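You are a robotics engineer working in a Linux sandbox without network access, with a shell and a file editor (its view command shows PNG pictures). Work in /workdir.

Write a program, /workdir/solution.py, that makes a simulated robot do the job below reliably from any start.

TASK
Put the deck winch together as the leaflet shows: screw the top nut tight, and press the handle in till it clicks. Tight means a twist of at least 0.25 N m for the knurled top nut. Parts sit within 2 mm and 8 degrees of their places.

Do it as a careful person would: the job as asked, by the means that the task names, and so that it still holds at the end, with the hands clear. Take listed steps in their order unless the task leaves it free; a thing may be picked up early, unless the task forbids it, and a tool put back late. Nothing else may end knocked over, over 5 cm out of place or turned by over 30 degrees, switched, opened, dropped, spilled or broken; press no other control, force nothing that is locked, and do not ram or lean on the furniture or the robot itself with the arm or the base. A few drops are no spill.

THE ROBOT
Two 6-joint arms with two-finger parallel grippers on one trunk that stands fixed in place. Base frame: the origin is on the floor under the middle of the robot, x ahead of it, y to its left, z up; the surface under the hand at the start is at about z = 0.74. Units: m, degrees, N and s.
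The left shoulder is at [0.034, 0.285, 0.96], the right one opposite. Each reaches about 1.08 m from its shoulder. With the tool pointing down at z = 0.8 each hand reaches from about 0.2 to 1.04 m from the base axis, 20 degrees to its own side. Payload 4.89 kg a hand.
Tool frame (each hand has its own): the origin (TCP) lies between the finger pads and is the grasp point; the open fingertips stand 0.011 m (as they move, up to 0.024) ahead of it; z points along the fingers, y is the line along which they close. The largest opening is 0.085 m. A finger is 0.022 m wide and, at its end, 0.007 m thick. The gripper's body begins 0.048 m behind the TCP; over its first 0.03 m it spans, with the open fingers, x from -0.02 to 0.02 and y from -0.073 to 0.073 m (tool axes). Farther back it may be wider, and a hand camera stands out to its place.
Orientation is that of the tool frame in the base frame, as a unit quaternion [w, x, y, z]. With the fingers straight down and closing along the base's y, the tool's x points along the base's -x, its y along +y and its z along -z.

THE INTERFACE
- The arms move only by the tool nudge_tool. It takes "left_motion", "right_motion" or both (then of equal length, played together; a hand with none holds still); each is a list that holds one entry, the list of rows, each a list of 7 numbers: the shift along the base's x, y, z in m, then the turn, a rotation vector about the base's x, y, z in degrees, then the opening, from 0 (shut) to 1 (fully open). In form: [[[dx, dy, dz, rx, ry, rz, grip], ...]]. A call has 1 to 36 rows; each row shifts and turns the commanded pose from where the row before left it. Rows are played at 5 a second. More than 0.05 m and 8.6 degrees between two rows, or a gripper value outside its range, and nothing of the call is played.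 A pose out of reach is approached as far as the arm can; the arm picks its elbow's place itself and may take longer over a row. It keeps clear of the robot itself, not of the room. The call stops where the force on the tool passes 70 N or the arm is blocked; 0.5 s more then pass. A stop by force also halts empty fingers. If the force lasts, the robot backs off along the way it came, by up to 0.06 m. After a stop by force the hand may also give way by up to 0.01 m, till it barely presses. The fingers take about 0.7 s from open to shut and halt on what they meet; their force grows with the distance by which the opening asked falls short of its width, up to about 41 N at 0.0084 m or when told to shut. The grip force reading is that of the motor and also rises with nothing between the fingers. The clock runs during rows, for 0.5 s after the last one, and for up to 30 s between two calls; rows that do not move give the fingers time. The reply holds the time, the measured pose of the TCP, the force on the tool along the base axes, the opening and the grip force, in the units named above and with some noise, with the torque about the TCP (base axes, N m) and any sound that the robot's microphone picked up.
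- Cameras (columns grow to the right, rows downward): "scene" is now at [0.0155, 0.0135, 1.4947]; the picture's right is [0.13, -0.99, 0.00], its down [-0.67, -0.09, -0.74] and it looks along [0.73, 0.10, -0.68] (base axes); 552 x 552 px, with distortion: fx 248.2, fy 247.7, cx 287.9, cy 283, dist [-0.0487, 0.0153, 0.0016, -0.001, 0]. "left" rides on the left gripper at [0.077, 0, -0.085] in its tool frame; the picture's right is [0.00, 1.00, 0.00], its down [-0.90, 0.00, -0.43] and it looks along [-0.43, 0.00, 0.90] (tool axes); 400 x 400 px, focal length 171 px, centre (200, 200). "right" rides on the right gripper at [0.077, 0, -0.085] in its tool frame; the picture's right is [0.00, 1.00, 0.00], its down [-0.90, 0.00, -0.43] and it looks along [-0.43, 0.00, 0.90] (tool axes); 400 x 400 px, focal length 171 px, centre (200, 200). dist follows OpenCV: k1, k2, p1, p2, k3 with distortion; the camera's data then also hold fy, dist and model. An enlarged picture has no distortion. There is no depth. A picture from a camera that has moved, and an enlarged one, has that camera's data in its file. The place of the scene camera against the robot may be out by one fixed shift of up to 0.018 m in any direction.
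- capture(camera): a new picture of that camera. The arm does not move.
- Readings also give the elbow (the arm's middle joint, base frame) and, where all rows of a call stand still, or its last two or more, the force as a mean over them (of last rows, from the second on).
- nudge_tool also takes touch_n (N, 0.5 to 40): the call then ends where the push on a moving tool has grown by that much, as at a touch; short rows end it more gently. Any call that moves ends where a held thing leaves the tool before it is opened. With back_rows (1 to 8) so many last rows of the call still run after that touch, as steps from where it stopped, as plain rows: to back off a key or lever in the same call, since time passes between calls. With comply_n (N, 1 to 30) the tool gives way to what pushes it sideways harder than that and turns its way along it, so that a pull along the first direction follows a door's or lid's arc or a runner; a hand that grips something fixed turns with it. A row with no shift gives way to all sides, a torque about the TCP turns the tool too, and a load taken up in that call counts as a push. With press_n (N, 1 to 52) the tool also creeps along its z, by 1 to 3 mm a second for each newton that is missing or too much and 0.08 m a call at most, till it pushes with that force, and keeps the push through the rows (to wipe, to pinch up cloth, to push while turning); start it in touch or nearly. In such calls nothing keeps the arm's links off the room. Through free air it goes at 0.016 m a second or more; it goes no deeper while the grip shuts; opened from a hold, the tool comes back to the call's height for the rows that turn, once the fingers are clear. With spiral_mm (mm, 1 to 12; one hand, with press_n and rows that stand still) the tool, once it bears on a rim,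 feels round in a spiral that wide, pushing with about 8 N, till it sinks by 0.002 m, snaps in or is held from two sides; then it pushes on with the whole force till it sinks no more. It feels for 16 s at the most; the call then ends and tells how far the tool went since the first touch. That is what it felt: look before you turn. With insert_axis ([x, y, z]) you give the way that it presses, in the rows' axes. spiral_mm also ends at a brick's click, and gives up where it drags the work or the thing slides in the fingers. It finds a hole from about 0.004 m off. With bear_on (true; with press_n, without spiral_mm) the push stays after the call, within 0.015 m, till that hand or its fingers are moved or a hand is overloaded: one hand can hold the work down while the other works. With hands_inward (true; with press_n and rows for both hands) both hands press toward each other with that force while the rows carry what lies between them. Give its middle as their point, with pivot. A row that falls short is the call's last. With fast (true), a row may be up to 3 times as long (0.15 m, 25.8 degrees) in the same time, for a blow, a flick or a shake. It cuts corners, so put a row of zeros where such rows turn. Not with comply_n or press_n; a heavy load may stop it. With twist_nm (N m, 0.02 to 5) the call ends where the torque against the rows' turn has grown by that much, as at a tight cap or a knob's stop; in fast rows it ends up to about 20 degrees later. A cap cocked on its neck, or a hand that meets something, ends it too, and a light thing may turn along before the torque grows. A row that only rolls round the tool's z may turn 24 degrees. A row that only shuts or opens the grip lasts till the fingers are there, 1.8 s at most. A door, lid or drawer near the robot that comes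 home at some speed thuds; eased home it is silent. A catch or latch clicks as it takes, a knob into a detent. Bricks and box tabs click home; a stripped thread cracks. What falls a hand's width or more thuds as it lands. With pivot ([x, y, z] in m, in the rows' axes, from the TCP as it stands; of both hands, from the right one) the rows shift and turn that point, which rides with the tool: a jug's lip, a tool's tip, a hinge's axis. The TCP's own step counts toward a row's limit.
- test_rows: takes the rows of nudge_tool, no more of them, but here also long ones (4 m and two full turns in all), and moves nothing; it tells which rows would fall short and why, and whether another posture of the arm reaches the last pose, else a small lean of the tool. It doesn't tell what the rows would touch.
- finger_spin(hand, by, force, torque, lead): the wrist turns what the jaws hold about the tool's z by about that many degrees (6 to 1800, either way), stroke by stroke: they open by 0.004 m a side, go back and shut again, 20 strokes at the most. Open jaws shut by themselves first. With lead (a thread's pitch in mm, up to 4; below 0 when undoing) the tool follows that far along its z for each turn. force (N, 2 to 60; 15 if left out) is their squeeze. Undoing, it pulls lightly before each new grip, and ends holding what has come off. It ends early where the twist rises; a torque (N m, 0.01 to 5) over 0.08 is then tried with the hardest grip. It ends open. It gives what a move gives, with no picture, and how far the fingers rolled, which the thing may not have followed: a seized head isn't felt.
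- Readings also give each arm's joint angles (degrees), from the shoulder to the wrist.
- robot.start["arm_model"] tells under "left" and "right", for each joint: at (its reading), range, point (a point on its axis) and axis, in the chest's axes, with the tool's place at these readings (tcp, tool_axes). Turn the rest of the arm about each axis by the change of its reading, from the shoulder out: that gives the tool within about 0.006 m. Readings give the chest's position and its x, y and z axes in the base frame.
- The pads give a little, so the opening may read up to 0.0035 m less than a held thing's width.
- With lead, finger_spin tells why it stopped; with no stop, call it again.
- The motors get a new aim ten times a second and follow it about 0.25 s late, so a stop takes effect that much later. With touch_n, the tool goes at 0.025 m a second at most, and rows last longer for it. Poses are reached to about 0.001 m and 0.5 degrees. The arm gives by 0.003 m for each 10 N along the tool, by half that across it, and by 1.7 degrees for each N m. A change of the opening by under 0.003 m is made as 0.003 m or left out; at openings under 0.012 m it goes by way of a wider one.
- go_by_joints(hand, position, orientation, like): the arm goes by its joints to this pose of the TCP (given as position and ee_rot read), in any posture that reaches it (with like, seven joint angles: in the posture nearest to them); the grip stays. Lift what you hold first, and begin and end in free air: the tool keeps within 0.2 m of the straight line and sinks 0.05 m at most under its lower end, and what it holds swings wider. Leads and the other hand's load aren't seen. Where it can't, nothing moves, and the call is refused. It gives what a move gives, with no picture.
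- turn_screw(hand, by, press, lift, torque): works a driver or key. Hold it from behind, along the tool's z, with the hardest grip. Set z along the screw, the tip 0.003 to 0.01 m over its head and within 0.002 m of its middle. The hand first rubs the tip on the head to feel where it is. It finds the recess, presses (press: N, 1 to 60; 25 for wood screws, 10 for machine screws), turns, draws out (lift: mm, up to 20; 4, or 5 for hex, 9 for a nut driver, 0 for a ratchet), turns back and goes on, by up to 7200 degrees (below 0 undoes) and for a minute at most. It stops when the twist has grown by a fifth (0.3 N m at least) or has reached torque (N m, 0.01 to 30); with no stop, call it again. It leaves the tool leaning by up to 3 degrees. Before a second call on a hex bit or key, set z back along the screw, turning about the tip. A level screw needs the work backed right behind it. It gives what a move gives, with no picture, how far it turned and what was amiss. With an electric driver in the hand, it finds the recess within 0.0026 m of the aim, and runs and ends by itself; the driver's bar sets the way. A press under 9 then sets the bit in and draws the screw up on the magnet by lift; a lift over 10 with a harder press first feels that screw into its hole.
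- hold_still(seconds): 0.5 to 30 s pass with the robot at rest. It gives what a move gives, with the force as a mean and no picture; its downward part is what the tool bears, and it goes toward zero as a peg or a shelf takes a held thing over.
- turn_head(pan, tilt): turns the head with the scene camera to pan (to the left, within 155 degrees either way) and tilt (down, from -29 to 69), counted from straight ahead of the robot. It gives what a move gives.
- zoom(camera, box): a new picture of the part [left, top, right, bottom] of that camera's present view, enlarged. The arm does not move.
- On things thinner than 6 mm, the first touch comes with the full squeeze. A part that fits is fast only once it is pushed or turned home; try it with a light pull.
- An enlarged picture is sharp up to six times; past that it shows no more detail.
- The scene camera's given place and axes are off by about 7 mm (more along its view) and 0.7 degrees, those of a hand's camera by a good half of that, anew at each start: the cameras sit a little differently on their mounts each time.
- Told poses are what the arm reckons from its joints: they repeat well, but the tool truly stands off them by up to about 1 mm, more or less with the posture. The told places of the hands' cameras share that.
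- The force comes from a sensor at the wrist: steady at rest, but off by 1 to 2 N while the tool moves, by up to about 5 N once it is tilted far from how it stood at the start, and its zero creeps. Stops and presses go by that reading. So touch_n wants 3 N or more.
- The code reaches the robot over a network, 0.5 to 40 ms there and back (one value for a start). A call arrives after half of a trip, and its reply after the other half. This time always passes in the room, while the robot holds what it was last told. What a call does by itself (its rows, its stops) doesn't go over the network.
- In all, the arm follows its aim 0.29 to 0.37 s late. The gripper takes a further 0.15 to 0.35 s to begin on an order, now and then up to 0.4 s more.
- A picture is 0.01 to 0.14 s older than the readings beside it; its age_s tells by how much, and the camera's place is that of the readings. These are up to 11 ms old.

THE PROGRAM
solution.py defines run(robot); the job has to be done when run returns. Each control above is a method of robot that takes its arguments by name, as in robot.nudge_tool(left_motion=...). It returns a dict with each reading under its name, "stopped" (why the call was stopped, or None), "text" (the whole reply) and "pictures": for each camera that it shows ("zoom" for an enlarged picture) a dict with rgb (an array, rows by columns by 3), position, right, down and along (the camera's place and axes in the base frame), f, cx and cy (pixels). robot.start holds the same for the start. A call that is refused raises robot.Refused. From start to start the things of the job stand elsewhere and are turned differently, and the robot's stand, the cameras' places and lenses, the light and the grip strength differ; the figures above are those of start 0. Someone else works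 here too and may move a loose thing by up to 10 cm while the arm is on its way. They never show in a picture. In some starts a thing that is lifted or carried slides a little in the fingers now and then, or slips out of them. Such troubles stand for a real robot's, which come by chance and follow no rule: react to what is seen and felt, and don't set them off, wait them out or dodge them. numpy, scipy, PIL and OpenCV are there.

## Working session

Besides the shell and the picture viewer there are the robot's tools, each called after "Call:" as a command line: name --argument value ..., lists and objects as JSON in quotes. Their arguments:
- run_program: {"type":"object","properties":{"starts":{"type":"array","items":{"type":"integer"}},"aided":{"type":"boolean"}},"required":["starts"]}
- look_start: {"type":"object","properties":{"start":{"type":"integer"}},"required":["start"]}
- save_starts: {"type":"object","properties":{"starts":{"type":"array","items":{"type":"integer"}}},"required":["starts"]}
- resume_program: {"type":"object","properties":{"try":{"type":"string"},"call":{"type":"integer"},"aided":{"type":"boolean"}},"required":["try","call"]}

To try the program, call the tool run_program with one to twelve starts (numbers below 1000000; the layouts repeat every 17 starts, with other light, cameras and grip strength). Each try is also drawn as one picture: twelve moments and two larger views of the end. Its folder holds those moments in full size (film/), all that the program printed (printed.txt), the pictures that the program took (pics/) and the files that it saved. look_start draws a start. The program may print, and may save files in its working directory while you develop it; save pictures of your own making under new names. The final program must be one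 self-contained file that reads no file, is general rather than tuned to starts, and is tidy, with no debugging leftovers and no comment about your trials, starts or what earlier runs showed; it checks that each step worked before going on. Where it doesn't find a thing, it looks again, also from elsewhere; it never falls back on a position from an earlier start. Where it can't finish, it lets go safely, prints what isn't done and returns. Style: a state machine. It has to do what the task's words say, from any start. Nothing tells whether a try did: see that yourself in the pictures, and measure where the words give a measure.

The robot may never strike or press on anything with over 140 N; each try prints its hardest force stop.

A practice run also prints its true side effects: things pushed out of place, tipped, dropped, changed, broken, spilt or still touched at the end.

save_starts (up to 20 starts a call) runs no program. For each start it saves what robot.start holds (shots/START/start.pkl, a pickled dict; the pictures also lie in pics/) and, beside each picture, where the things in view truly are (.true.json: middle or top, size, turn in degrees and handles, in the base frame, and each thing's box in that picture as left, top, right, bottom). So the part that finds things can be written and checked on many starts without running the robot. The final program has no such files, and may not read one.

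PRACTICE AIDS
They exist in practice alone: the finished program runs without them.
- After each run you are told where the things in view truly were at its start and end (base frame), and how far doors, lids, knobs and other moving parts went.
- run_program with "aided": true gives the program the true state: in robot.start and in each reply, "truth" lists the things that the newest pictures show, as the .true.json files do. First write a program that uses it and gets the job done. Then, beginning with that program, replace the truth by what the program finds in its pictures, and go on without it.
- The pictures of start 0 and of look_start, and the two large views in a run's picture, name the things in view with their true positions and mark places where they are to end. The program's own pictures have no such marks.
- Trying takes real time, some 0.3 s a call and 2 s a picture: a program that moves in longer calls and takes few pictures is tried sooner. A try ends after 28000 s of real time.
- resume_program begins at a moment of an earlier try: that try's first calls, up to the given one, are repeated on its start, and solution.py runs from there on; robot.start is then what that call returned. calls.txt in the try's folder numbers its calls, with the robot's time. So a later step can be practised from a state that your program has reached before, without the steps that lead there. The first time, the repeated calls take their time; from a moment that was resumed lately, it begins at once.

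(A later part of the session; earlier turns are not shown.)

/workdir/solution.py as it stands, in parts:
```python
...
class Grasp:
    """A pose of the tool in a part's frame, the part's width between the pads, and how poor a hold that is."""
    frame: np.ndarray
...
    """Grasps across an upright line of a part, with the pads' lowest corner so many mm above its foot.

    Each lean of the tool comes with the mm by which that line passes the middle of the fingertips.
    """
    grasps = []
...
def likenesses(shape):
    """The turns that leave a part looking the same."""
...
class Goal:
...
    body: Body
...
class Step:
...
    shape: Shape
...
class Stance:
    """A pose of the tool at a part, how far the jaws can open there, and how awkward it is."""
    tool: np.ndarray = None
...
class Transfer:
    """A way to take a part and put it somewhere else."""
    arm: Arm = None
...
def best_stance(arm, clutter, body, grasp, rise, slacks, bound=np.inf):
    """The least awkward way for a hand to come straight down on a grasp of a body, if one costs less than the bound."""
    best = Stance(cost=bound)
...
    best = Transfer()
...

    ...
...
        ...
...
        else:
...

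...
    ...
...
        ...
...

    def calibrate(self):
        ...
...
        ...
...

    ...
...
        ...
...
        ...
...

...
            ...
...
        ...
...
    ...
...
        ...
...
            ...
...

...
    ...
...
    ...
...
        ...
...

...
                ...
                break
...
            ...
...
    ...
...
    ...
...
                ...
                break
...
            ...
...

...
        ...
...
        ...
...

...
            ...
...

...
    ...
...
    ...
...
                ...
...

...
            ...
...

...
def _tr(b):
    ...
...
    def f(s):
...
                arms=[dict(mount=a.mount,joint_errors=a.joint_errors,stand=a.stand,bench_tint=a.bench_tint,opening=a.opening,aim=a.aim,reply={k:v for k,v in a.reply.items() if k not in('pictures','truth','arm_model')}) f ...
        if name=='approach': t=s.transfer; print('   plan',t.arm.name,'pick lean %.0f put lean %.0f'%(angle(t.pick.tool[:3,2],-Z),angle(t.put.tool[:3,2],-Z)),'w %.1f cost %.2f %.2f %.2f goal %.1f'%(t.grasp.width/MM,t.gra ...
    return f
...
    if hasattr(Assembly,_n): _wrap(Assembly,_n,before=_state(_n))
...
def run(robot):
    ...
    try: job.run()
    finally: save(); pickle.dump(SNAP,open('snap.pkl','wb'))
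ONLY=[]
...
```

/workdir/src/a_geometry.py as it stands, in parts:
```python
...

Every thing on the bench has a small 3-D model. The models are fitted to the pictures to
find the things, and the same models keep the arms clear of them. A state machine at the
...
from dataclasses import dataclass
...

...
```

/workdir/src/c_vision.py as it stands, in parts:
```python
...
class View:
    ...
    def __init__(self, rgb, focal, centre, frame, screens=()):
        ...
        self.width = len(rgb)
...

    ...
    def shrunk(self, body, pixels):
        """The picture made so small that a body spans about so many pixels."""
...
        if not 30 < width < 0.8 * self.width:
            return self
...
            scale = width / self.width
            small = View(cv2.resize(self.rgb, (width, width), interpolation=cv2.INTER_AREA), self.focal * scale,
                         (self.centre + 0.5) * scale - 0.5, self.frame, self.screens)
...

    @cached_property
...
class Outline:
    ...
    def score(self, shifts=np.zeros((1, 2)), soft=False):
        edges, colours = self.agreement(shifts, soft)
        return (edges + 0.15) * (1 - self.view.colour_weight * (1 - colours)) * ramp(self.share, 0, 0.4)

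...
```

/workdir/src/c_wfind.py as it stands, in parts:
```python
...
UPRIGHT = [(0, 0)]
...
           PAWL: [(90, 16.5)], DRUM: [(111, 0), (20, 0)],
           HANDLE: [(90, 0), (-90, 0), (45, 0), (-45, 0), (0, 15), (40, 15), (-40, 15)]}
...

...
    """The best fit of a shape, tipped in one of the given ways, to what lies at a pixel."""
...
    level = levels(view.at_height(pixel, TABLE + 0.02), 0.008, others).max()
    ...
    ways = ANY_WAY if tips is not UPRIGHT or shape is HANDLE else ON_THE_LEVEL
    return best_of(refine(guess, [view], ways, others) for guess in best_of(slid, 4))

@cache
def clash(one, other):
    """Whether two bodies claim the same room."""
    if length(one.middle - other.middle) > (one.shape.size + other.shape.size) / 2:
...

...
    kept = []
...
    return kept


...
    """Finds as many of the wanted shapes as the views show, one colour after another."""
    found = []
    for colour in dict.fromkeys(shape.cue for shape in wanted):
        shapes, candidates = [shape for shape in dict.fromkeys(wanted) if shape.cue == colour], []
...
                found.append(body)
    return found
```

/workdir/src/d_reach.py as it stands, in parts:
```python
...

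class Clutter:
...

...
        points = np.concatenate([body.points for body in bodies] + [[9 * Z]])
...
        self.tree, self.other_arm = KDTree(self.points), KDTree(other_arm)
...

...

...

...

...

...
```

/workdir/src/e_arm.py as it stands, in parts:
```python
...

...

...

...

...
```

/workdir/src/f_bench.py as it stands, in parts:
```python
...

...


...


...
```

View /workdir/v/a.png

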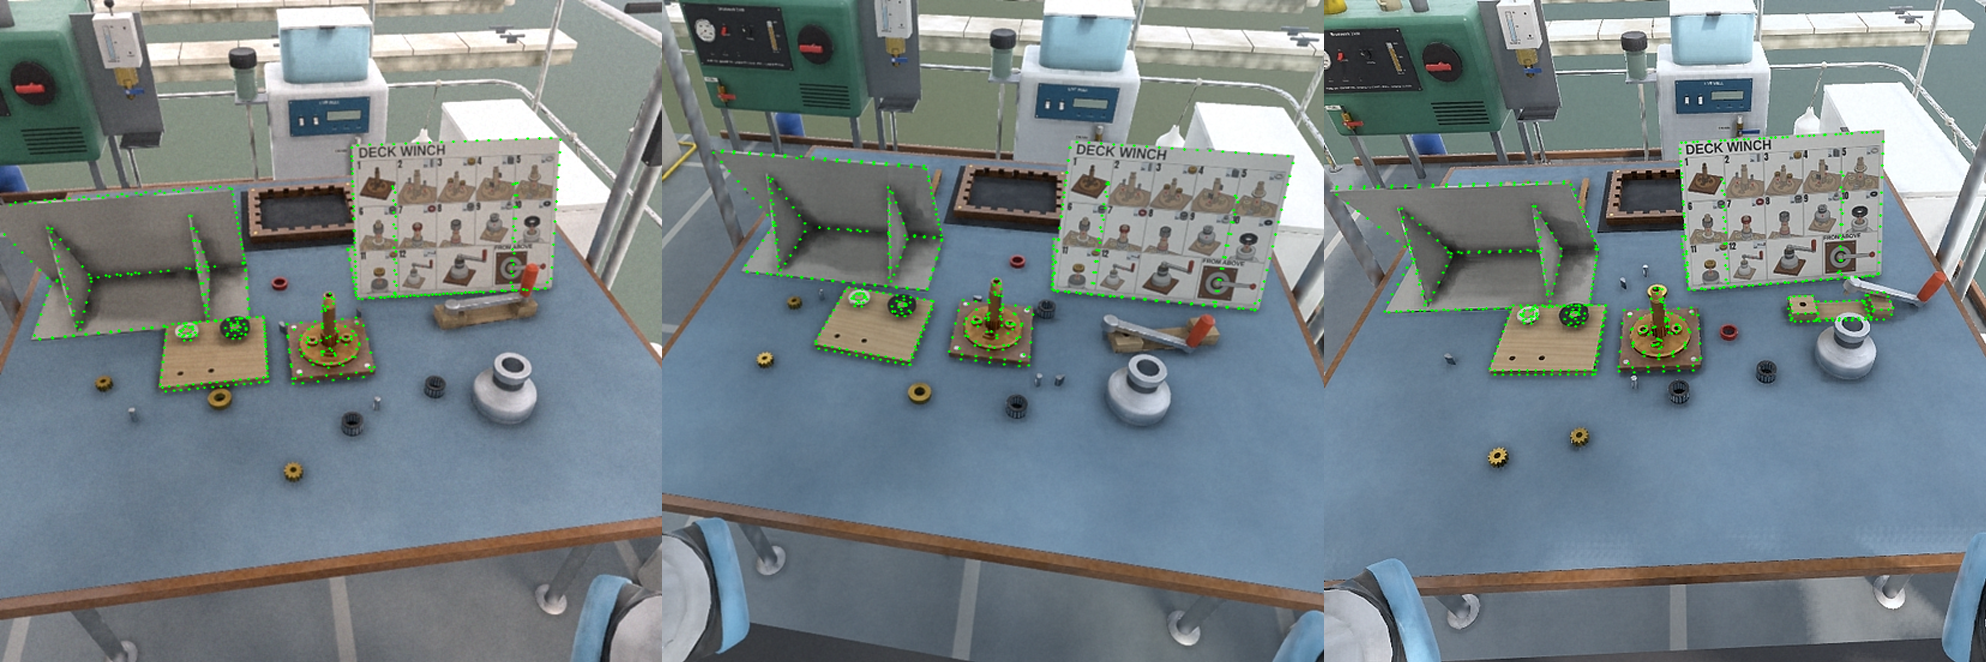

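```bash
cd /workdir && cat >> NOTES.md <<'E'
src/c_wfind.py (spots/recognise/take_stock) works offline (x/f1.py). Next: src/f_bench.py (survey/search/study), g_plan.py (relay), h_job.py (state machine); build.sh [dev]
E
python - <<'E'
def sub(f,a,b):
    s=open(f).read(); assert a in s,(f,a); open(f,'w').write(s.replace(a,b))
f='src/c_vision.py'
sub(f,"        self.bench_tint = np.zeros(3, np.float32)\n","        self.bench_tint, self.colour_weight = np.zeros(3, np.float32), 0.8\n")
sub(f,"        small.bench_tint = self.bench_tint\n","        small.bench_tint, small.colour_weight = self.bench_tint, self.colour_weight\n")
sub(f,"(0.2 + 0.8 * colours)","(1 - self.view.colour_weight * (1 - colours))")
f='src/d_reach.py'
s=open(f).read(); a=s.index("class Clutter")
s=s[:a]+'''class Clutter:
    """The things that an arm has to keep clear of, how far off their places may be, and how low the hand may go."""

    def __init__(self, bodies, other_arm, doubt=0.0, floor=TABLE):
        points = np.concatenate([body.points for body in bodies] + [[9 * Z]])
        self.points = points[points[:, 2] > floor + 0.5 * MM]
        self.tree, self.other_arm = KDTree(self.points), KDTree(other_arm)
        self.doubt, self.floor, self.horizon = doubt, floor, 0.03 + doubt

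    def distance(self, points, radius=0.0):
        return self.tree.query(points, distance_upper_bound=self.horizon + radius)[0].min() - radius - self.doubt

    def hand_height(self, tool, opening):
        return tool[2, 3] + (hand_boxes(opening) * tool[2, :3]).min(1).sum(1).min() - self.floor

    def hand_gap(self, tool, opening):
        near = within(tool, self.points[self.tree.query_ball_point(carry(tool, -0.07 * Z), 0.115 + self.horizon)])
        near = np.ascontiguousarray(near.T, np.float32)
        return min(np.maximum(low[:, None] - near, near - high[:, None]).max(0).min(initial=self.horizon)
                   for low, high in np.float32(hand_boxes(opening))) - self.doubt

    def arm_gap(self, joints, side):
        bones, tool = skeleton(joints, side), links(joints, side)[-1]
        extremes = np.r_[bones, carry(tool, [(0, 0, 0), (0.06, 0, -0.1), (0, 0.03, -0.06), (0, -0.03, -0.06)])]
        fence = ([1.15, 0.67] - abs(extremes[9:, :2])).min()
        return min(self.distance(bones, 0.05), fence - 0.05, self.other_arm.query(extremes)[0].min() - 0.14)

    def body_gap(self, body):
        points = body.points[::len(body.points) // 400 + 1]
        return min(self.distance(points), points[:, 2].min() - self.floor)


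'''
open(f,'w').write(s)
f='src/e_arm.py'
sub(f,"clutter.hand_gap(tool, self.width),\n                   clutter.body_gap","clutter.hand_gap(tool, self.width),\n                   clutter.hand_height(tool, self.width), clutter.body_gap")
sub(f,'''    def camera(self, tool):
        return View(*self.lens, tool @ self.mount, [(tool, *box) for box in hand_boxes(self.width)[:9]])

    def photograph(self, point, span):
        whole = self.camera(self.tool)
        view = enlarge(self.robot, self.name, whole, point, span)
        view.told = pose((view.frame @ inverse(MOUNT))[:3, :3], self.read('position'))
        view.frame, view.screens = self.true(view.told) @ self.mount, whole.screens
''','''    def camera(self, tool):
        """What the camera's view would be like at a pose of the tool, with both hands in its way."""
        screens = [(tool, *box) for box in hand_boxes(self.width)[:9]]
        if self.partner.load:
            screens += [(self.partner.tool, *box) for box in hand_boxes(self.partner.width)]
        return View(*self.lens, tool @ self.mount, screens)

    def photograph(self, point, span, colour_weight=0.8):
        whole = self.camera(self.tool)
        view = enlarge(self.robot, self.name, whole, point, span)
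        view.told = pose((view.frame @ inverse(MOUNT))[:3, :3], self.read('position'))
        view.frame, view.screens, view.colour_weight = self.true(view.told) @ self.mount, whole.screens, colour_weight
''')
sub(f,"        self.load = None\n","        self.load = self.partner = None\n")
sub(f,'''        stopped = self.play(rows + [STILL, STILL], **options)
''','''        stopped = self.play(rows + [STILL, STILL], **options)
''')
sub(f,'''        self.aim = self.told
        return self.reply
''','''        self.aim = self.told
        if self.load and 'left the tool' in (self.reply['stopped'] or ''):
            raise Trouble(f'the {self.load.shape.name} slipped out of the hand')
        return self.reply
''')
s=open('src/f_bench.py').read()
a=s.index("def vantages")
s=s[:a]+'''def sight_line(yaw, tilt):
    """A frame whose z looks down, tilted toward a heading."""
    return turn(yaw * Z) @ turn((180 - tilt) * Y)


def vantages(point, distances):
    """Tool poses from which a hand's camera sees a point, each with its line of sight."""
    for distance, yaw, tilt, lean in itertools.product(distances, range(0, 360, 30), (0, 15, 30, 45, 62), (0, -20)):
        hand, sight = sight_line(yaw, tilt + lean), sight_line(yaw, tilt)[:3, 2]
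        yield shift(point - distance * sight - carry(hand, MOUNT[:3, 3])) @ hand, sight


def along(yaw, tilt):
    """The wish for a certain line of sight."""
    return lambda sight, tool: angle(sight, sight_line(yaw, tilt)[:3, 2]) / 40


def across(view, point):
    """The wish for a line of sight that crosses that of another picture."""
    return lambda sight, tool: abs(angle(sight, point - view.eye) - 45) / 25 + angle(sight, -Z) / 120


def patch(middle, half):
    """Points over a level square."""
    return middle + half * np.array(list(itertools.product((-1, -0.3, 0.3, 1), (-1, -0.3, 0.3, 1), [0])))


def rightside_up(body):
    """The same body in a frame whose z points up where either end will do, and whose y is level if it is round."""
    frame = body.frame
    if frame[2, 2] < 0 and body.shape not in (DRUM, HANDLE):
        frame = frame @ turn_about(body.shape.middle, 180 * X)
    if body.shape.period == ROUND:
        frame = frame @ turn(heading(frame[2, :3]) * Z)
    return Body(body.shape, frame, body.score)


def settle(body, views, others):
    """Fits a part to crossing views; one that stands upright on a known surface is put exactly on it."""
    sight = unit(body.middle - views[0].eye)
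    foot = body.points[:, 2].min()
    trials = [body.moved(shift(sight * (height - foot) / sight[2])) for height in TABLE + np.arange(0, 0.06, 0.003)]
    trials = [rate(trial, [view.shrunk(body, 70) for view in views], others) for trial in trials]
    free = rightside_up(best_of(refine(trial, views, ANY_WAY, others) for trial in [body] + best_of(trials, 2)))
    if angle(free.axis, Z) > 4 or body.shape is HANDLE:
        return free
    upright = free.moved(turn_about(free.middle, unit(np.cross(free.axis, Z)) * angle(free.axis, Z)))
    drop = min(levels(free.middle, body.shape.size / 2, others) - upright.frame[2, 3], key=abs)
    return fit(upright.moved(shift(drop * Z * (abs(drop) < 2 * MM))), views, ON_THE_LEVEL, others)


class Bench:
    """What is known of the things on the bench, and the looking that keeps it true."""

    def __init__(self, robot):
        self.robot = robot
        self.arms = left, right = Arm(robot, 'left', 1), Arm(robot, 'right', -1)
        left.partner, right.partner = right, left
        self.base = None
        self.furniture, self.loose, self.fitted, self.mirages = [], [], [], []
        self.doubt, self.floor = 0.02, TABLE + 0.12

    def bodies(self, *without):
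        return [body for body in [self.base] + self.furniture + self.loose + self.fitted if body and body not in without]

    def clutter(self, arm, *without):
        """What an arm has to avoid. The other arm counts as parked unless it holds something."""
        other = arm.partner
        joints = other.joints if other.load else PARKED
        bones = np.r_[skeleton(joints, other.side), carry(links(joints, other.side)[-1], [-0.03 * Z, 0.05 * X - 0.1 * Z])]
        return Clutter(self.bodies(*without) + ([other.held] if other.load else []), bones, self.doubt, self.floor)

    def park(self, arm):
        if abs(arm.joints - PARKED).max() > 3:
            arm.travel(links(PARKED, arm.side)[-1], self.clutter(arm))

    def go(self, arm, goal):
        if not arm.partner.load:
            self.park(arm.partner)
        arm.travel(goal, self.clutter(arm))

    def look(self, points, span, wish, arms=None, without=(), distances=(0.18, 0.25, 0.33)):
        """A picture of some points from the free place that shows them and best meets a wish about the line of sight."""
        middle, probes = (points.min(0) + points.max(0)) / 2, points[::len(points) // 60 + 1] + 2 * MM * Z
        clutter = {arm: self.clutter(arm) for arm in arms or self.arms}
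        options = [(wish(sight, tool) + ramp(joints[2], 22, 7) + length(joints - arm.joints) / 400
                    + length(tool[:3, 3] - middle), arm, tool, joints)
                   for arm in clutter for tool, sight in vantages(middle, distances)
                   if in_limits(joints := solve(tool, arm.side))]
        others, best = self.bodies(*without), (np.inf, None, None)
        for cost, arm, tool, joints in sorted(options, key=lambda option: option[0]):
            if cost < best[0] and arm.gap(joints, clutter[arm]) > BERTH + 7 * MM:
                cost += 2.5 * (1 - arm.camera(tool).visible(probes, others=others).mean())
                best = min(best, (cost, arm, tool), key=lambda option: option[0])
        _, arm, tool = best
        if not arm:
            raise Trouble('no camera gets a view of the place')
        self.go(arm, tool)
        return arm.photograph(middle, span)

    def look_at(self, body, wish, arms=None):
        size = body.shape.size
        return self.look(body.points, size + 0.04, wish, arms, [body], np.array([0.16, 0.23, 0.31]) + size / 2)

    def overview(self, pan, tilt):
        """Finds the base and what stands round it with the head's camera."""
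        self.robot.turn_head(pan=pan, tilt=tilt)
        picture = self.robot.capture(camera='scene')['pictures']['scene']
        whole = View(picture['rgb'], picture['f'], (picture['cx'], picture['cy']), picture_frame(picture))
        view = enlarge(self.robot, 'scene', whole, np.array([0.78, 0, TABLE + 0.04]), 1.2)
        view.balance()
        self.furniture = take_stock([BASE, BOARD, LEAFLET, LEAFLET], [view], [])
        self.base = self.furniture.pop(0) if self.furniture and self.furniture[0].shape is BASE else None
        return self.base and len(self.furniture) == 3

    def sight_screws(self, arm, yaw, tilt):
        """Pictures the base, moves the known things to where it shows, and lists the screws seen."""
        wanted = sight_line(yaw * arm.side, tilt)
        view = self.look(patch(carry(self.base.frame, 0.025 * Z), 0.07), 0.25 + self.doubt, arms=[arm],
                         wish=lambda sight, tool: (angle(sight, wanted[:3, 2]) + angle(tool[:3, 1], wanted[:3, 1])) / 40,
                         distances=(0.22, 0.28, 0.34))
        seen = best_of(refine(slide(guess, view.shrunk(guess, 100), 0.01 + 2 * self.doubt), [view], ON_THE_LEVEL, ())
                       for guess in (self.base, Body(BASE, self.base.frame @ turn(90 * Z))))
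        if seen.score < LIKELY:
            return []
        self.furniture = [body.moved(shift(seen.middle - self.base.middle)) for body in self.furniture]
        self.base = seen
        return [(arm, view, carry(seen.frame, screw), pixel) for screw in SCREWS
                if (pixel := find_screw(view, carry(seen.frame, screw))) is not None]

    def calibrate(self, sightings):
        """Finds the base exactly, and with it the errors of the cameras' mounts and of the joints."""
        guess = Body(BASE, shift(self.base.frame[:3, 3]) @ turn(wrap(heading(self.base.frame[:3, 0]), 180) * Z))
        screws = [SCREWS[length(carry(guess.frame, SCREWS) - place).argmin()] for _, _, place, _ in sightings]
        spreads = np.array([99, 99, 99, 0.5] + 2 * (3 * [6] + 3 * [0.6] + 5 * [0.08]))

        def misfits(unknowns):
            self.base = Body(BASE, guess.frame @ shift(np.r_[unknowns[:2], 0] * MM) @ turn(unknowns[2] * Z))
            for arm, errors in zip(self.arms, unknowns[4:].reshape(2, -1)):
                arm.stand, arm.mount = shift(unknowns[3] * MM * Z), shift(errors[:3] * MM) @ MOUNT @ turn(errors[3:6])
                arm.joint_errors = np.r_[errors[6:], 0]
            for arm, view in {sighting[:2] for sighting in sightings}:
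                view.frame = arm.true(view.told) @ arm.mount
            gaps = [view.project(carry(self.base.frame, screw))[0] - pixel
                    for screw, (_, view, _, pixel) in zip(screws, sightings)]
            return np.r_[unknowns / spreads, np.ravel(gaps) / 0.25]

        solution = least_squares(misfits, 0 * spreads, loss='soft_l1', f_scale=2)
        fitting = length(misfits(solution.x)[len(spreads):].reshape(-1, 2)) < 4
        self.furniture = [body.moved(shift(self.base.middle - guess.middle)) for body in self.furniture]
        witnesses = [sighting[0] for sighting, fits in zip(sightings, fitting) if fits]
        return all(witnesses.count(arm) >= 13 for arm in self.arms)

    def sweep(self, yaw, tilt):
        """Pictures of the whole work area."""
        tiles = [(-0.27, 0.4), (-0.03, 0.4), (0.16, 0.36), (0.19, 0.12), (-0.03, 0.14), (-0.27, 0.14)]
        return [self.look(patch(carry(self.base.frame, [x, y * arm.side, 0.02]), 0.06), 0.36, along(yaw * arm.side, tilt),
                          [arm], distances=(0.3, 0.36, 0.42)) for arm in self.arms for x, y in tiles]

    def rounds(self, place):
        """Ever wider sets of pictures in which to look for something last known at a place."""
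        if place is not None:
            area = patch(np.r_[place[:2], TABLE + 0.02], 0.06)
            yield [self.look(area, 0.32, along(0, 0), distances=(0.26, 0.32, 0.38))]
            yield [self.look(area, 0.3, along(yaw, 35), distances=(0.26, 0.32, 0.38)) for yaw in (80, -80)]
        yield self.sweep(0, 0)
        area = patch(carry(self.base.frame, [0.08, 0, 0.02]), 0.06)
        yield [self.look(area, 0.32, along(yaw, 35), distances=(0.26, 0.32, 0.38)) for yaw in (80, -80)]
        yield self.sweep(-60, 30)

    def search(self, wanted, place=None):
        """Looks for parts, again and from elsewhere, till as many lie known on the bench as are wanted."""
        for views in self.rounds(place):
            if self.doubt:
                self.furniture = [refine(body, views, ON_THE_LEVEL, self.bodies(body)) for body in self.furniture]
            for kinds in (DRUM,), (SPACER, HANDLE, NUT, GEAR, RING, BEARING, WASHER), (AXLE, PAWL):
                missing = [shape for shape in kinds for _ in range(wanted.count(shape) - len(self.lying(shape)))]
                self.loose += take_stock(missing, views, self.bodies(), self.mirages)
            if self.doubt:
                self.furniture += take_stock([REST], views, self.bodies())
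            self.doubt = 0.0
            if all(len(self.lying(shape)) >= wanted.count(shape) for shape in wanted):
                break
        self.floor = TABLE

    def lying(self, shape):
        return [body for body in self.loose if body.shape is shape]

    def study(self, part):
        """Measures a part from close by. Gives it with its pictures, or None if it is not there."""
        others = self.bodies(part)
        views = [self.look_at(part, along(0, 0))]
        seen = refine(slide(part, views[0].shrunk(part, 80), 0.012, others), views, ON_THE_LEVEL, others)
        if seen.score < SURE:
            seen = best_of([seen] + take_stock([part.shape], views, others))
        if seen.score > 0.8 * LIKELY:
            views.append(self.look_at(part, across(views[0], seen.middle)))
            seen = settle(seen, views, others)
        if 0.8 * LIKELY < seen.score < SURE:
            seen = best_of([seen] + [settle(rival, views[::-1], others) for rival in take_stock([part.shape], views[1:], others)])
        self.loose.remove(part)
        if seen.score < LIKELY:
            self.mirages.append(part)
            return None, views
        self.loose.append(seen)
        return seen, views

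    def sight_load(self, arm):
        """Where the hand's own camera sees the held part, in the tool's frame; None if the view is blocked."""
        held, tool, others = arm.held, arm.tool, self.bodies()
        view = arm.photograph(held.middle, held.shape.size + 0.025, colour_weight=0.2)
        if Outline(held, view, others).share < 0.3:
            return None
        pads, aside = carry(tool, 0.015 * Z), unit(np.cross(held.middle - view.eye, tool[:3, 1]))
        small = view.shrunk(held, 70)
        slips = [rate(held.moved(shift(offset * MM * aside) @ turn_about(pads, tilt * tool[:3, 1])), [small], others)
                 for offset in np.arange(-10.5, 11, 1.5) for tilt in (-24, -12, 0, 12, 24)]
        ways = freedom((10, 2, 10), (2, 30, 2), tool)
        seen = best_of(refine(guess, [view], ways, others) for guess in [held] + best_of(slips, 3))
        return seen.moved(inverse(tool))

    def gauge_load(self, arm):
        """Measures the held handle, most of all its stub, with the other hand's camera."""
        held, others = arm.held, self.bodies()
        views = [self.look(held.points, 0.24, along(-20 * arm.partner.side, 45), [arm.partner], distances=(0.28, 0.35, 0.42))]
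        held = refine(held, views, freedom((5, 5, 5), (20, 20, 20)), others)
        hub = held.points[length(held.points - held.frame[:3, 3]) < 0.035]
        views.append(self.look(hub, 0.11, along(-90 * arm.partner.side, 62), [arm.partner]))
        views.append(self.look(hub, 0.11, along(10 * arm.partner.side, 62), [arm.partner]))
        self.park(arm.partner)
        return fit(refine(held, views, ANY_WAY, others), views, ANY_WAY, others).moved(inverse(arm.tool))


'''
open('src/f_bench.py','w').write(s)
f='src/c_wfind.py'
s=open(f).read(); a=s.index("def take_stock")
s=s[:a]+'''def take_stock(wanted, views, known, mirages=()):
    """Finds as many of the wanted shapes as the views show, one colour after another."""
    found = []
    for colour in dict.fromkeys(shape.cue for shape in wanted):
        shapes, candidates = [shape for shape in dict.fromkeys(wanted) if shape.cue == colour], []
        trials = [(shape, UPRIGHT) for shape in shapes] + [(shape, TUMBLED[shape]) for shape in shapes if shape in TUMBLED]
        radius = min(min(shape.size / 6, 0.01 if shape is HANDLE else 0.05) for shape in shapes)
        seeds = [(view, pixel) for view in views for pixel in spots(view, colour, radius, known + found)]
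        for (shape, tips), (view, pixel) in itertools.product(trials, seeds):
            sure = [body for body in distinct(candidates) if body.score > SURE]
            if (sum(body.shape is shape for body in sure) < wanted.count(shape)
                    and all(length(view.project(body.points)[0] - pixel).min() > 12 for body in sure)):
                body = recognise(shape, tips, pixel, view, known + found)
                if body.score > LIKELY and not any(other.shape is shape and clash(body, other) for other in mirages):
                    candidates.append(body)
        for body in distinct(candidates):
            if sum(other.shape is body.shape for other in found) < wanted.count(body.shape):
                found.append(body)
    return found


'''
s=s.replace("def take_stock",'''def distinct(bodies):
    """The bodies, best first, without those that clash with a better one."""
    kept = []
    for body in sorted(bodies, key=lambda body: -body.score):
        if not any(clash(body, other) for other in kept):
            kept.append(body)
    return kept


def take_stock''')
s=s.replace("def clash(","@cache\ndef clash(")
s=s.replace("def recognise(shape, tips, pixel, views, others):","def recognise(shape, tips, pixel, view, others):").replace("at a pixel of the first view.","at a pixel.").replace("view, guesses = views[0], []","guesses = []").replace("refine(guess, views, ways, others) for guess in best_of(slid","refine(guess, [view], ways, others) for guess in best_of(slid")
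s=s.replace("TUMBLED = {PAWL: [(90, 16.5)], DRUM: [(111, 0), (20, 0)],","TUMBLED = {**dict.fromkeys((AXLE, GEAR, WASHER, BEARING, SPACER, RING, NUT), [(30, 0), (90, 0)]),\n           PAWL: [(90, 16.5)], DRUM: [(111, 0), (20, 0)],")
open(f,'w').write(s)
sub('src/a_geometry.py',"from functools import cached_property","from functools import cache, cached_property")
sub('src/c_vision.py','''        scale = width / self.width
        small = View(cv2.resize(self.rgb, (width, width), interpolation=cv2.INTER_AREA), self.focal * scale,
                     (self.centre + 0.5) * scale - 0.5, self.frame, self.screens)
        small.bench_tint, small.colour_weight = self.bench_tint, self.colour_weight
        return small
''','''        if width not in self._shrunk:
            scale = width / self.width
            small = View(cv2.resize(self.rgb, (width, width), interpolation=cv2.INTER_AREA), self.focal * scale,
                         (self.centre + 0.5) * scale - 0.5, self.frame, self.screens)
            small.bench_tint, small.colour_weight = self.bench_tint, self.colour_weight
            self._shrunk[width] = small
        return self._shrunk[width]
''')
sub('src/c_vision.py',"width = round(self.width * pixels / (body.shape.size * self.pixels_per_metre(body.middle)))","width = 20 * round(self.width * pixels / (body.shape.size * self.pixels_per_metre(body.middle)) / 20)")
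sub('src/c_vision.py',"self._colours, self._depths = {}, {}","self._colours, self._depths, self._shrunk = {}, {}, {}")
E
cat > src/g_plan.py <<'E'
# ---------------------------------------------------------------- the leaflet's steps, and how to hold each part

@dataclass(eq=False)
class Grasp:
    """A pose of the tool in a part's frame, the part's width between the pads, and how poor a hold that is."""
    frame: np.ndarray
    width: float
    cost: float = 0.0


LEANS = ((0, 0), (0, 5), (3, 6), (10, 0), (20, 3), (30, 6), (38, 7), (46, 7))


def pinches(width, low, at=0, azimuths=(0,), leans=LEANS, cost=0.0, lie=np.eye(4)):
    """Grasps across an upright line of a part, with the pads' lowest corner so many mm above its foot.

    Each lean of the tool comes with the mm by which that line passes the middle of the fingertips.
    """
    grasps = []
    for azimuth, (lean, aside) in itertools.product(azimuths, sorted({*leans, *((-a, -b) for a, b in leans)})):
        height = low + (11 * np.sign(lean) - aside) * np.sin(np.radians(lean))
        frame = shift(np.array([at, 0, height]) * MM) @ sight_line(azimuth, lean) @ shift([-aside * MM, 0, -fingertip(width * MM)])
        grasps.append(Grasp(inverse(lie) @ frame, width * MM, cost + abs(lean) / 60 + abs(aside) / 30))
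    return grasps


def on_its_side(roll, middle):
    """The pose of a part rolled about its x, with the section at so many mm of its height brought to the origin."""
    return turn(roll * X) @ shift(-middle * MM * Z)


GRASPS = {
    AXLE: pinches(10, 12.5) + pinches(10, 3, leans=[(46, -5.5)]) + pinches(10, -3.8, 0, (0,), cost=0.3, lie=turn(90 * Y) @ shift(-0.014 * Z)),
    GEAR: pinches(28.2, 2.5, azimuths=[15]),
    PAWL: (pinches(17.6, 10, 4.25, (90, -90)) + pinches(9, 8, 0, (0, 180), cost=0.5)
           + pinches(17.6, 1.2, 4.25, (73.5, 106.5, -73.5, -106.5), [(46, -7.9)], cost=1)),
    WASHER: pinches(42.5, 0),
    BEARING: pinches(36, 6) + pinches(36, 13, cost=0.1),
    SPACER: pinches(34, 2.5),
    DRUM: pinches(60, 66) + pinches(60, 66, leans=[(60, 7)], cost=0.5),
    RING: pinches(58, 1.5),
    NUT: pinches(39.5, 2.5),
    HANDLE: (pinches(20.5, 19, 55, (0, 180)) + pinches(26.4, 60, CRANK, (90, -90), [(0, 0), (20, 0), (35, 0), (46, 0), (55, 0)], 0.6)
             + [grasp for roll in (90, -90) for grasp in pinches(12, -9, 90, (0, 180), lie=on_its_side(roll, 29))])}


@cache
def likenesses(shape):
    """The turns that leave a part looking the same."""
    spins = [turn(degrees * Z) for degrees in range(0, 360, shape.period or 15)]
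    return spins if shape in (DRUM, HANDLE) else spins + [turn_about(shape.middle, 180 * X) @ spin for spin in spins]


@dataclass(eq=False)
class Goal:
    """Where a part is to be put, how far above that it starts to go in or on, and what is left to do from there."""
    body: Body
    entry: float = 0.0
    cost: float = 0.0


@dataclass(eq=False)
class Step:
    """A part's seat on the base, and the height at which it starts to go in or on, in mm."""
    shape: Shape
    place: tuple
    mouth: float = 133.5
    yaw: float = 0

    def goal(self, base):
        seat = Body(self.shape, base.frame @ shift(np.array(self.place) * MM) @ turn(self.yaw * Z))
        return Goal(seat, (self.mouth - self.place[2]) * MM)


STEPS = [Step(AXLE, (0, 32, 24), 34), Step(AXLE, (0, -32, 24), 34),
         Step(GEAR, (0, 32, 34), 52), Step(GEAR, (0, -32, 34), 52),
         Step(PAWL, (33, 0, 24), 32, -90), Step(PAWL, (-33, 0, 24), 32, 90),
         Step(WASHER, (0, 0, 50)), Step(BEARING, (0, 0, 55)), Step(SPACER, (0, 0, 77)), Step(BEARING, (0, 0, 89)),
         Step(DRUM, (0, 0, 25)), Step(RING, (0, 0, 113)), Step(NUT, (0, 0, 121.3)), Step(HANDLE, (0, 0, 116), yaw=-90)]
HOVER = 0.025


@dataclass
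class Stance:
    """A pose of the tool at a part, how far the jaws can open there, and how awkward it is."""
    tool: np.ndarray = None
    opening: float = 0.0
    cost: float = np.inf

    def __bool__(self):
        return self.tool is not None


@dataclass
class Transfer:
    """A way to take a part and put it somewhere else."""
    arm: Arm = None
    grasp: Grasp = None
    goal: Goal = None
    pick: Stance = None
    put: Stance = None
    cost: float = np.inf

    def __bool__(self):
        return self.arm is not None


def best_stance(arm, clutter, body, grasp, rise, slacks, bound=np.inf):
    """The least awkward way for a hand to come straight down on a grasp of a body, if one costs less than the bound."""
    best = Stance(cost=bound)
    tools = [tool for likeness in likenesses(body.shape) if (tool := body.frame @ likeness @ grasp.frame)[2, 2] < -0.4]
    for cost, tool in sorted(((strain(solve(tool, arm.side)), tool) for tool in tools), key=lambda option: option[0]):
        if cost >= best.cost:
            break
        lifted = [shift(height * Z) @ tool for height in np.linspace(0, rise, int(rise / 0.02) + 2)]
        postures = [solve(place, arm.side) for place in lifted]
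        if (clutter.hand_height(tool, grasp.width) < 0.4 * MM
                or not all(in_limits(joints) and clutter.arm_gap(joints, arm.side) > 0.012 for joints in postures)):
            continue
        cost += 0.5 * (clutter.distance(carry(lifted[-1], np.linspace(0.3, 1, 12)[:, None] * MOUNT[:3, 3])) < 6 * MM)
        for rank, slack in enumerate(slacks):
            opening, gap = min(grasp.width + slack, WIDEST), np.inf
            for place, width in [(place, opening) for place in lifted] + [(tool, grasp.width)]:
                gap = min(gap, clutter.hand_gap(place, width))
                total = cost + 0.25 * rank + 0.6 * ramp(gap, 4 * MM, MM)
                if gap < 0.7 * MM or total >= best.cost:
                    break
            else:
                best = Stance(tool, opening, total)
    return best


def pick_stance(arm, clutter, part, grasp, bound=np.inf):
    return best_stance(arm, clutter, part, grasp, 2 * HOVER, (0.016, 0.010, 0.005), bound)


def put_stance(arm, clutter, goal, grasp, bound=np.inf):
    return best_stance(arm, clutter, goal.body, grasp, goal.entry + HOVER, (0.007,), bound)


def best_transfer(clutter, part, goals):
    """The best way for either arm to carry a part to one of the goals in one hold."""
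    best = Transfer()
    for grasp, arm in itertools.product(sorted(GRASPS[part.shape], key=lambda grasp: grasp.cost), clutter):
        if pick := pick_stance(arm, clutter[arm], part, grasp, best.cost - grasp.cost - 0.05):
            for goal in goals:
                off_the_thread = part.shape is NUT and goal.entry and grasp.cost
                spent = grasp.cost + pick.cost + goal.cost
                if not off_the_thread and (put := put_stance(arm, clutter[arm], goal, grasp, best.cost - spent - 0.05)):
                    best = Transfer(arm, grasp, goal, pick, put, spent + put.cost)
    return best


def free_spot(bench, part):
    """A place on the bench, within reach of both hands, with room round it for a part."""
    places = np.array(list(itertools.product(np.arange(0.5, 0.72, 0.02), np.arange(-0.24, 0.25, 0.02), [TABLE])))
    room = KDTree(np.concatenate([body.points[::5, :2] for body in bench.bodies(part)])).query(places[:, :2])[0]
    return places[(np.minimum(room, part.shape.size / 2 + 0.07) - 0.1 * length(places - bench.base.middle)).argmax()]


def as_it_lies(part, spot):
    """Goals that leave a part tipped as it is, at a spot and headed in various ways."""
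    foot = np.r_[part.middle[:2], part.points[:, 2].min()]
    return [Goal(part.moved(shift(spot) @ turn(yaw * Z) @ shift(-foot))) for yaw in range(0, 360, 30)]


def upright_halts(part, spot, seat):
    """Goals at which a part stands upright to be taken anew: on the bench or, for the handle, in its socket."""
    if part.shape is HANDLE:
        return [Goal(Body(HANDLE, seat.body.frame @ turn(yaw * Z)), seat.entry) for yaw in range(-180, 0, 30)]
    return [Goal(Body(part.shape, shift(spot) @ turn(yaw * Z))) for yaw in range(0, max(part.shape.period, 1), 45)]


def plan(bench, part, seat):
    """The next transfer on a part's way to its seat, with as few halts on that way as may be."""
    clutter = {arm: bench.clutter(arm, part) for arm in bench.arms}
    spot, goals = free_spot(bench, part), [seat]
    for halts in [], upright_halts(part, spot, seat), as_it_lies(part, spot):
        for halt in halts:
            halt.cost = 1 + best_transfer(clutter, halt.body, goals).cost
        goals += [halt for halt in halts if halt.cost < np.inf]
        if transfer := best_transfer(clutter, part, goals):
            break
    return transfer


E
cat > src/h_job.py <<'E'
# ---------------------------------------------------------------- the state machine

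CALIBRATION_SIGHTS = [(0, 0), (60, 30), (0, 62), (-50, 15), (-95, 45), (-160, 15)]
DOWN = [0, 0, -1]
NUT_TORQUE = 0.42
PATIENCE = 14


def apart(one, other):
    """By how many metres and degrees two poses of a part differ, leaving aside turns that do not show."""
    swivel = abs(wrap(heading(one.frame[:3, 0] @ other.frame[:3, :3]))) if one.shape.period == 360 else 0
    return length(one.middle - other.middle), max(angle(one.axis, other.axis), swivel)


def close_to(one, other, metres, degrees):
    return all(np.less(apart(one, other), (metres, degrees)))


class Assembly:
    """The job as a state machine: each state is a method that returns the next state, or None at the end."""

    def __init__(self, robot):
        self.robot, self.bench = robot, Bench(robot)
        self.steps = list(STEPS)
        self.setbacks = 0
        self.last_place = self.part = self.views = self.transfer = self.first_sight = None

    @property
    def arm(self):
        return self.transfer.arm

    @property
    def shape(self):
        return self.steps[0].shape

    @property
    def seat(self):
        return self.steps[0].goal(self.bench.base)

    def run(self):
        state = self.find_base
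        while state:
            try:
                state = state()
            except (Trouble, self.robot.Refused) as trouble:
                state = self.setback(trouble, self.recover)
        if self.steps:
            print('Not done:', ', '.join(step.shape.name for step in self.steps))
        else:
            print('The winch is together, its nut is tight and its handle has clicked in.')

    def setback(self, reason, remedy):
        print(f'Setback: {reason}.')
        self.setbacks += 1
        return remedy if self.setbacks < PATIENCE else self.finish

    # ---- getting to know the bench

    def find_base(self):
        for arm in self.bench.arms:
            self.bench.park(arm)
        any(self.bench.overview(pan, tilt) for pan, tilt in ((0, 43), (12, 48), (-12, 38)))
        return self.calibrate if self.bench.base else self.setback('the winch base is not in sight', self.find_base)

    def calibrate(self):
        sightings = [sighting for arm in self.bench.arms for yaw, tilt in CALIBRATION_SIGHTS
                     for sighting in self.bench.sight_screws(arm, yaw + 20 * self.setbacks, tilt)]
        if not self.bench.calibrate(sightings):
            return self.setback('the base was not seen well enough', self.find_base)
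        return self.search

    def search(self):
        self.bench.search([step.shape for step in self.steps], self.last_place)
        if self.bench.lying(self.shape):
            return self.locate
        self.bench.mirages.clear()
        self.setbacks += 3
        return self.setback(f'no {self.shape.name} is in sight', self.search)

    # ---- fetching a part

    def locate(self):
        if not self.bench.lying(self.shape):
            return self.search
        guess = self.bench.lying(self.shape)[0]
        self.last_place = guess.middle
        self.part, self.views = self.bench.study(guess)
        if not self.part:
            return self.setback(f'the {self.shape.name} is not where it was seen', self.search)
        if self.shape is HANDLE and length(self.part.frame[:3, 3] - self.seat.body.frame[:3, 3]) < 0.011:
            return self.press_handle if apart(self.part, self.seat.body)[1] < 7 else self.swing_handle
        if self.shape is not NUT and close_to(self.part, self.seat.body, 1.8 * MM, 6):
            self.bench.loose.remove(self.part)
            return self.next_step
        self.transfer = plan(self.bench, self.part, self.seat)
        return self.approach if self.transfer else self.setback(f'no hand gets at the {self.shape.name}', self.locate)

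    def approach(self):
        arm, part, pick = self.arm, self.part, self.transfer.pick
        arm.set_opening(pick.opening)
        self.bench.go(arm, shift(2 * HOVER * Z) @ pick.tool)
        view, others = arm.photograph(part.middle, part.shape.size + 0.02, colour_weight=0.3), self.bench.bodies(part)
        if Outline(part, view, others).share > 0.4:
            seen = refine(part, [view], freedom((5, 5, 0), (0, 0, 0), view.frame), others)
            if seen.score < LIKELY or not close_to(seen, part, 2.5 * MM, 5):
                return self.setback(f'the {part.shape.name} has moved', self.locate)
        return self.grasp

    def grasp(self):
        arm, part, grasp = self.arm, self.part, self.transfer.grasp
        if arm.glide(self.transfer.pick.tool, 0.004, touch_n=6) and arm.tool[2, 3] > self.transfer.pick.tool[2, 3] + 2 * MM:
            raise Trouble(f'the fingers met something on the way to the {part.shape.name}')
        arm.set_opening(grasp.width - 0.012)
        if abs(arm.width - grasp.width + MM) > 3 * MM:
            raise Trouble(f'the fingers did not close on the {part.shape.name}')
        load = part.moved(inverse(arm.tool))
        arm.load = load.moved(shift((within(grasp.frame, part.shape.middle) - load.middle) * Y))
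        self.bench.loose.remove(part)
        self.first_sight = self.bench.sight_load(arm) or arm.load
        if not close_to(self.first_sight, arm.load, 2.5 * MM, 4):
            arm.load = self.first_sight
        arm.rise(2 * HOVER)
        return self.carry

    def carry(self):
        """Brings the part over its goal, and there checks how it sits in the fingers."""
        arm, goal = self.arm, self.transfer.goal
        target = self.transfer.put.tool @ inverse(self.transfer.grasp.frame)
        self.bench.go(arm, shift((goal.entry + HOVER) * Z) @ self.transfer.put.tool)
        sight = self.bench.sight_load(arm)
        if sight and sight.score < 0.3:
            raise Trouble(f'the {arm.load.shape.name} does not show in the hand')
        if sight and not close_to(sight, self.first_sight, 0.6 * MM, 1.5):
            slid = sight.middle - self.first_sight.middle
            arm.load, self.first_sight = sight.moved(shift(arm.load.middle + slid - sight.middle)), sight
        if arm.load.shape is HANDLE and goal.entry:
            arm.load = self.bench.gauge_load(arm)
        held = Grasp(inverse(self.untwisted(arm.load).frame), self.transfer.grasp.width)
        if close_to(Body(goal.body.shape, inverse(self.transfer.grasp.frame)), arm.load, 2 * MM, 2):
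            self.transfer.put.tool = target @ held.frame
            self.transfer.grasp = held
            return self.insert if goal.entry else self.set_down
        put = put_stance(arm, self.bench.clutter(arm), goal, held)
        if not put or (goal.body.shape is NUT and goal.entry):
            raise Trouble(f'the {arm.load.shape.name} has slid too far in the fingers')
        self.transfer.grasp, self.transfer.put = held, put
        return self.setback(f'the {arm.load.shape.name} has slid in the fingers', self.carry)

    def untwisted(self, load):
        """The load, if it is round, with the turn about its own axis that the planned grasp has."""
        if load.shape.period == 360:
            return load
        twist = heading((self.transfer.grasp.frame @ load.frame)[:3, 0])
        return Body(load.shape, load.frame @ turn(-twist * Z))

    # ---- putting it in place

    def height(self):
        """How far the held part is above its goal."""
        return self.arm.tool[2, 3] - self.transfer.put.tool[2, 3]

    def lower(self, height, step):
        """Goes straight down till the part is at a height over its goal; tells whether it touched before."""
        drop = height - self.height()
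        return drop < -MM / 2 and self.arm.glide(shift(drop * Z) @ self.arm.true(self.arm.aim), step, touch_n=4)

    def let_go(self):
        arm, goal = self.arm, self.transfer.goal
        self.part, arm.load = goal.body.moved(shift(max(self.height(), 0) * Z)), None
        self.bench.loose.insert(0, self.part)
        arm.set_opening(self.transfer.put.opening)
        arm.rise(goal.entry + HOVER - self.height())

    def set_down(self):
        self.arm.glide(shift(6 * MM * Z) @ self.transfer.put.tool, 0.004, touch_n=4) or self.lower(-6 * MM, MM)
        self.let_go()
        return self.setback(f'the {self.part.shape.name} needs another hold', self.locate)

    def insert(self):
        arm, entry = self.arm, self.transfer.goal.entry
        deep_enough = {NUT: 8.5 * MM, HANDLE: 8 * MM}.get(self.shape, 1.5 * MM)
        touched = arm.glide(shift((entry + 3 * MM) * Z) @ self.transfer.put.tool, 0.004, touch_n=4)
        for width in 2, 3, 4, None:
            touched = touched or self.lower(entry - 3 * MM, MM) or self.lower(6 * MM, 3 * MM) or self.lower(-3 * MM, MM)
            if self.height() < deep_enough or not width:
                break
            arm.play([STILL] * 4, press_n=9, spiral_mm=width, insert_axis=DOWN)
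            touched = False
        if self.height() > deep_enough:
            arm.rise(entry + HOVER - self.height())
            raise Trouble(f'the {self.shape.name} does not go in')
        if self.shape is NUT:
            return self.screw_nut
        self.let_go()
        return self.locate if self.shape is HANDLE else self.inspect

    def sits(self):
        """Whether the hand's camera shows the part in its seat."""
        seat, others = self.seat.body, self.bench.bodies(self.part)
        view = self.arm.photograph(seat.middle, seat.shape.size + 0.03, colour_weight=0.4)
        turns = [Body(seat.shape, seat.frame @ turn(yaw * Z)) for yaw in ((0, 10, 20) if seat.shape is GEAR else [0])]
        seen = best_of(refine(guess, [view], freedom((0, 0, 20), (5, 5, 20)), others) for guess in turns)
        return seen.score > LIKELY and close_to(seen, seat, 1.8 * MM, 6)

    def inspect(self):
        if not self.sits():
            return self.locate
        self.bench.loose.remove(self.part)
        return self.next_step

    def screw_nut(self):
        arm = self.arm
        arm.play([STILL] * 4, press_n=5)
        arm.load = None
        for _ in range(3):
            if arm.order(self.robot.finger_spin, hand=arm.name, by=720, force=20, torque=NUT_TORQUE, lead=2)['stopped']:
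                break
        tight = 'torque asked' in (arm.reply['stopped'] or '')
        self.transfer.put.opening = arm.width
        self.let_go()
        if tight and self.sits():
            self.bench.loose.remove(self.part)
            return self.next_step
        return self.setback('the nut did not screw down', self.locate)

    def swing_handle(self):
        """Turns the handle, which stands loose in its socket, to point as the leaflet shows."""
        seat, part = self.seat.body, self.part
        swing = wrap(heading(seat.frame[:3, 0]) - heading(part.frame[:3, 0]))
        hub = pinches(30, 21, leans=[(0, 0)], azimuths=(0, 180))
        options = [(max(strain(solve(tool, arm.side)) for tool in arc), arm, arc)
                   for arm in self.bench.arms for grasp in hub for whole in (swing, swing - 360 * np.sign(swing))
                   for start in [shift(part.frame[:3, 3]) @ turn(heading(part.frame[:3, 0]) * Z) @ grasp.frame]
                   for arc in [[turn_about(seat.frame[:3, 3], degrees * Z) @ start
                                for degrees in np.linspace(0, whole, int(abs(whole) / 5) + 2)]] if abs(whole) < 200]
        cost, arm, arc = min(options, key=lambda option: option[0])
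        if cost == np.inf:
            raise Trouble('no hand can turn the handle')
        arm.set_opening(0.046)
        self.bench.go(arm, shift(2 * HOVER * Z) @ arc[0])
        arm.glide(arc[0], 0.004, touch_n=6)
        arm.set_opening(0.02)
        arm.follow(arc[1:], twist_nm=1)
        arm.set_opening(0.046)
        self.bench.loose[self.bench.loose.index(part)] = part.moved(arm.tool @ inverse(arc[0]))
        arm.rise(2 * HOVER)
        return self.setback('the handle had to be turned', self.locate)

    def press_handle(self):
        """Presses on the hub with shut fingers till the handle clicks in."""
        crown = carry(self.part.frame, [-2 * MM, 0, 39 * MM])
        options = [(strain(solve(shift(HOVER * Z) @ tool, arm.side)) + abs(np.sin(np.radians(yaw - 90))) / 5, arm, tool)
                   for arm in self.bench.arms for yaw in range(0, 360, 30)
                   for tool in [shift(crown + fingertip(0) * Z) @ sight_line(yaw, 0)]]
        _, arm, tool = min(options, key=lambda option: option[0])
        self.transfer = Transfer(arm)
        arm.set_opening(0)
        self.bench.go(arm, shift(HOVER * Z) @ tool)
        arm.glide(shift(-0.01 * Z) @ tool, 0.002, touch_n=4)
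        for force in 20, 35, 45, 52, 52:
            arm.play([STILL] * 8, press_n=force)
            if clicked := any(sound in arm.reply['text'] for sound in ('snap', 'click')):
                break
        arm.rise(HOVER + 0.01)
        if clicked and self.sits():
            self.bench.loose.remove(self.part)
            return self.next_step
        return self.setback('the handle did not click in', self.locate)

    def next_step(self):
        print(f'The {self.shape.name} is in place.')
        self.bench.fitted.append(self.seat.body)
        self.steps.pop(0)
        self.setbacks = 0
        return self.locate if self.steps else self.finish

    # ---- when something goes wrong, and at the end

    def recover(self):
        """Frees the hands: a part still held is put down, one that is gone is looked for."""
        for arm in self.bench.arms:
            if arm.load and arm.width > arm.opening + 4 * MM:
                return self.put_aside
            if arm.load:
                self.last_place, arm.load = arm.held.middle, None
            arm.set_opening(arm.width + 0.008)
            if arm.tool[2, 3] < TABLE + 0.06:
                arm.rise(2 * HOVER)
        if self.bench.floor > TABLE:
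            return self.find_base
        return self.search if len(self.bench.loose) < len(self.steps) else self.locate

    def put_aside(self):
        """Carries the held part to a free spot, to be taken anew from there."""
        arm, clutter = self.arm, self.bench.clutter(self.arm)
        held, spot = Grasp(inverse(arm.load.frame), arm.width), free_spot(self.bench, arm.held)
        goals = [] if arm.load.shape is HANDLE else upright_halts(arm.held, spot, self.seat)
        for choice in goals, as_it_lies(self.part, spot), as_it_lies(arm.held, spot):
            options = [(put, goal) for goal in choice if (put := put_stance(arm, clutter, goal, held))]
            if options:
                put, goal = min(options, key=lambda option: option[0].cost)
                self.transfer = Transfer(arm, held, goal, put=put)
                self.bench.go(arm, shift(HOVER * Z) @ put.tool)
                return self.set_down
        raise Trouble(f'there is no way to put the {arm.load.shape.name} down')

    def finish(self):
        """Lets go of whatever is still held, on a support, and takes the hands clear."""
        for arm in self.bench.arms:
            try:
                if arm.load:
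                    arm.glide(shift((TABLE - arm.held.points[:, 2].min()) * Z) @ arm.tool, 0.003, touch_n=4)
                    arm.load = None
                    arm.set_opening(arm.width + 0.008)
                    arm.rise(2 * HOVER)
                self.bench.park(arm)
            except (Trouble, self.robot.Refused) as trouble:
                print(f'The {arm.name} arm stays where it is: {trouble}.')


def run(robot):
    Assembly(robot).run()
E
cat > x/dev.py <<'E'

def _wrap(cls,name,after=None,before=None):
    f=getattr(cls,name)
    def g(self,*a,**k):
        if before: before(self,*a,**k)
        r=f(self,*a,**k)
        if after: after(self,r,*a,**k)
        return r
    g.__name__=name; setattr(cls,name,g)
T0=time.time(); JOB=[None]; STATE=['']; SNAP={}
def _tr(b):
    T=[t for t in (JOB[0].robot.truth or []) if NAMES.get(t['name']) is b.shape]
    if not T: return ''
    t=min(T,key=lambda t:length(t['centre']-b.middle)); return 'err %s tt %d'%(((b.middle-t['centre'])/MM).round(1),t['tilt'])
def _b(b): return 'None' if not b else '%s %.2f %s yaw %.0f tilt %.0f'%(b.shape.name,b.score,(b.middle/MM).round(1),heading(b.frame[:3,0]),angle(b.axis,Z))
def _pack(B): return [(b.shape.name,b.frame,b.score) for b in B if b]
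def _state(name):
    def f(s):
        STATE[0]=name; print('[%d t%.0f r%.0f c%.0f] %s %s'%(s.robot.n,max(a.reply['t'] for a in s.bench.arms),time.time()-T0,time.process_time(),name,s.steps[0].shape.name if s.steps else ''))
        if name in('locate','search'):
            b=s.bench; SNAP[s.robot.n]=dict(state=name,n=len(s.steps),base=b.base.frame,lists=[_pack(x) for x in(b.furniture,b.loose,b.fitted,b.mirages)],last=s.last_place,df=(b.doubt,b.floor),
                arms=[dict(mount=a.mount,joint_errors=a.joint_errors,stand=a.stand,bench_tint=a.bench_tint,opening=a.opening,aim=a.aim,reply={k:v for k,v in a.reply.items() if k not in('pictures','truth','arm_model')}) for a in b.arms])
        if name=='approach': t=s.transfer; print('   plan',t.arm.name,'pick lean %.0f put lean %.0f'%(angle(t.pick.tool[:3,2],-Z),angle(t.put.tool[:3,2],-Z)),'w %.1f cost %.2f %.2f %.2f goal %.1f'%(t.grasp.width/MM,t.grasp.cost,t.pick.cost,t.put.cost,t.goal.cost))
    return f
for _n in 'find_base calibrate search locate approach grasp carry set_down insert inspect screw_nut unscrew_nut swing_handle press_handle make_room recover put_aside finish'.split():
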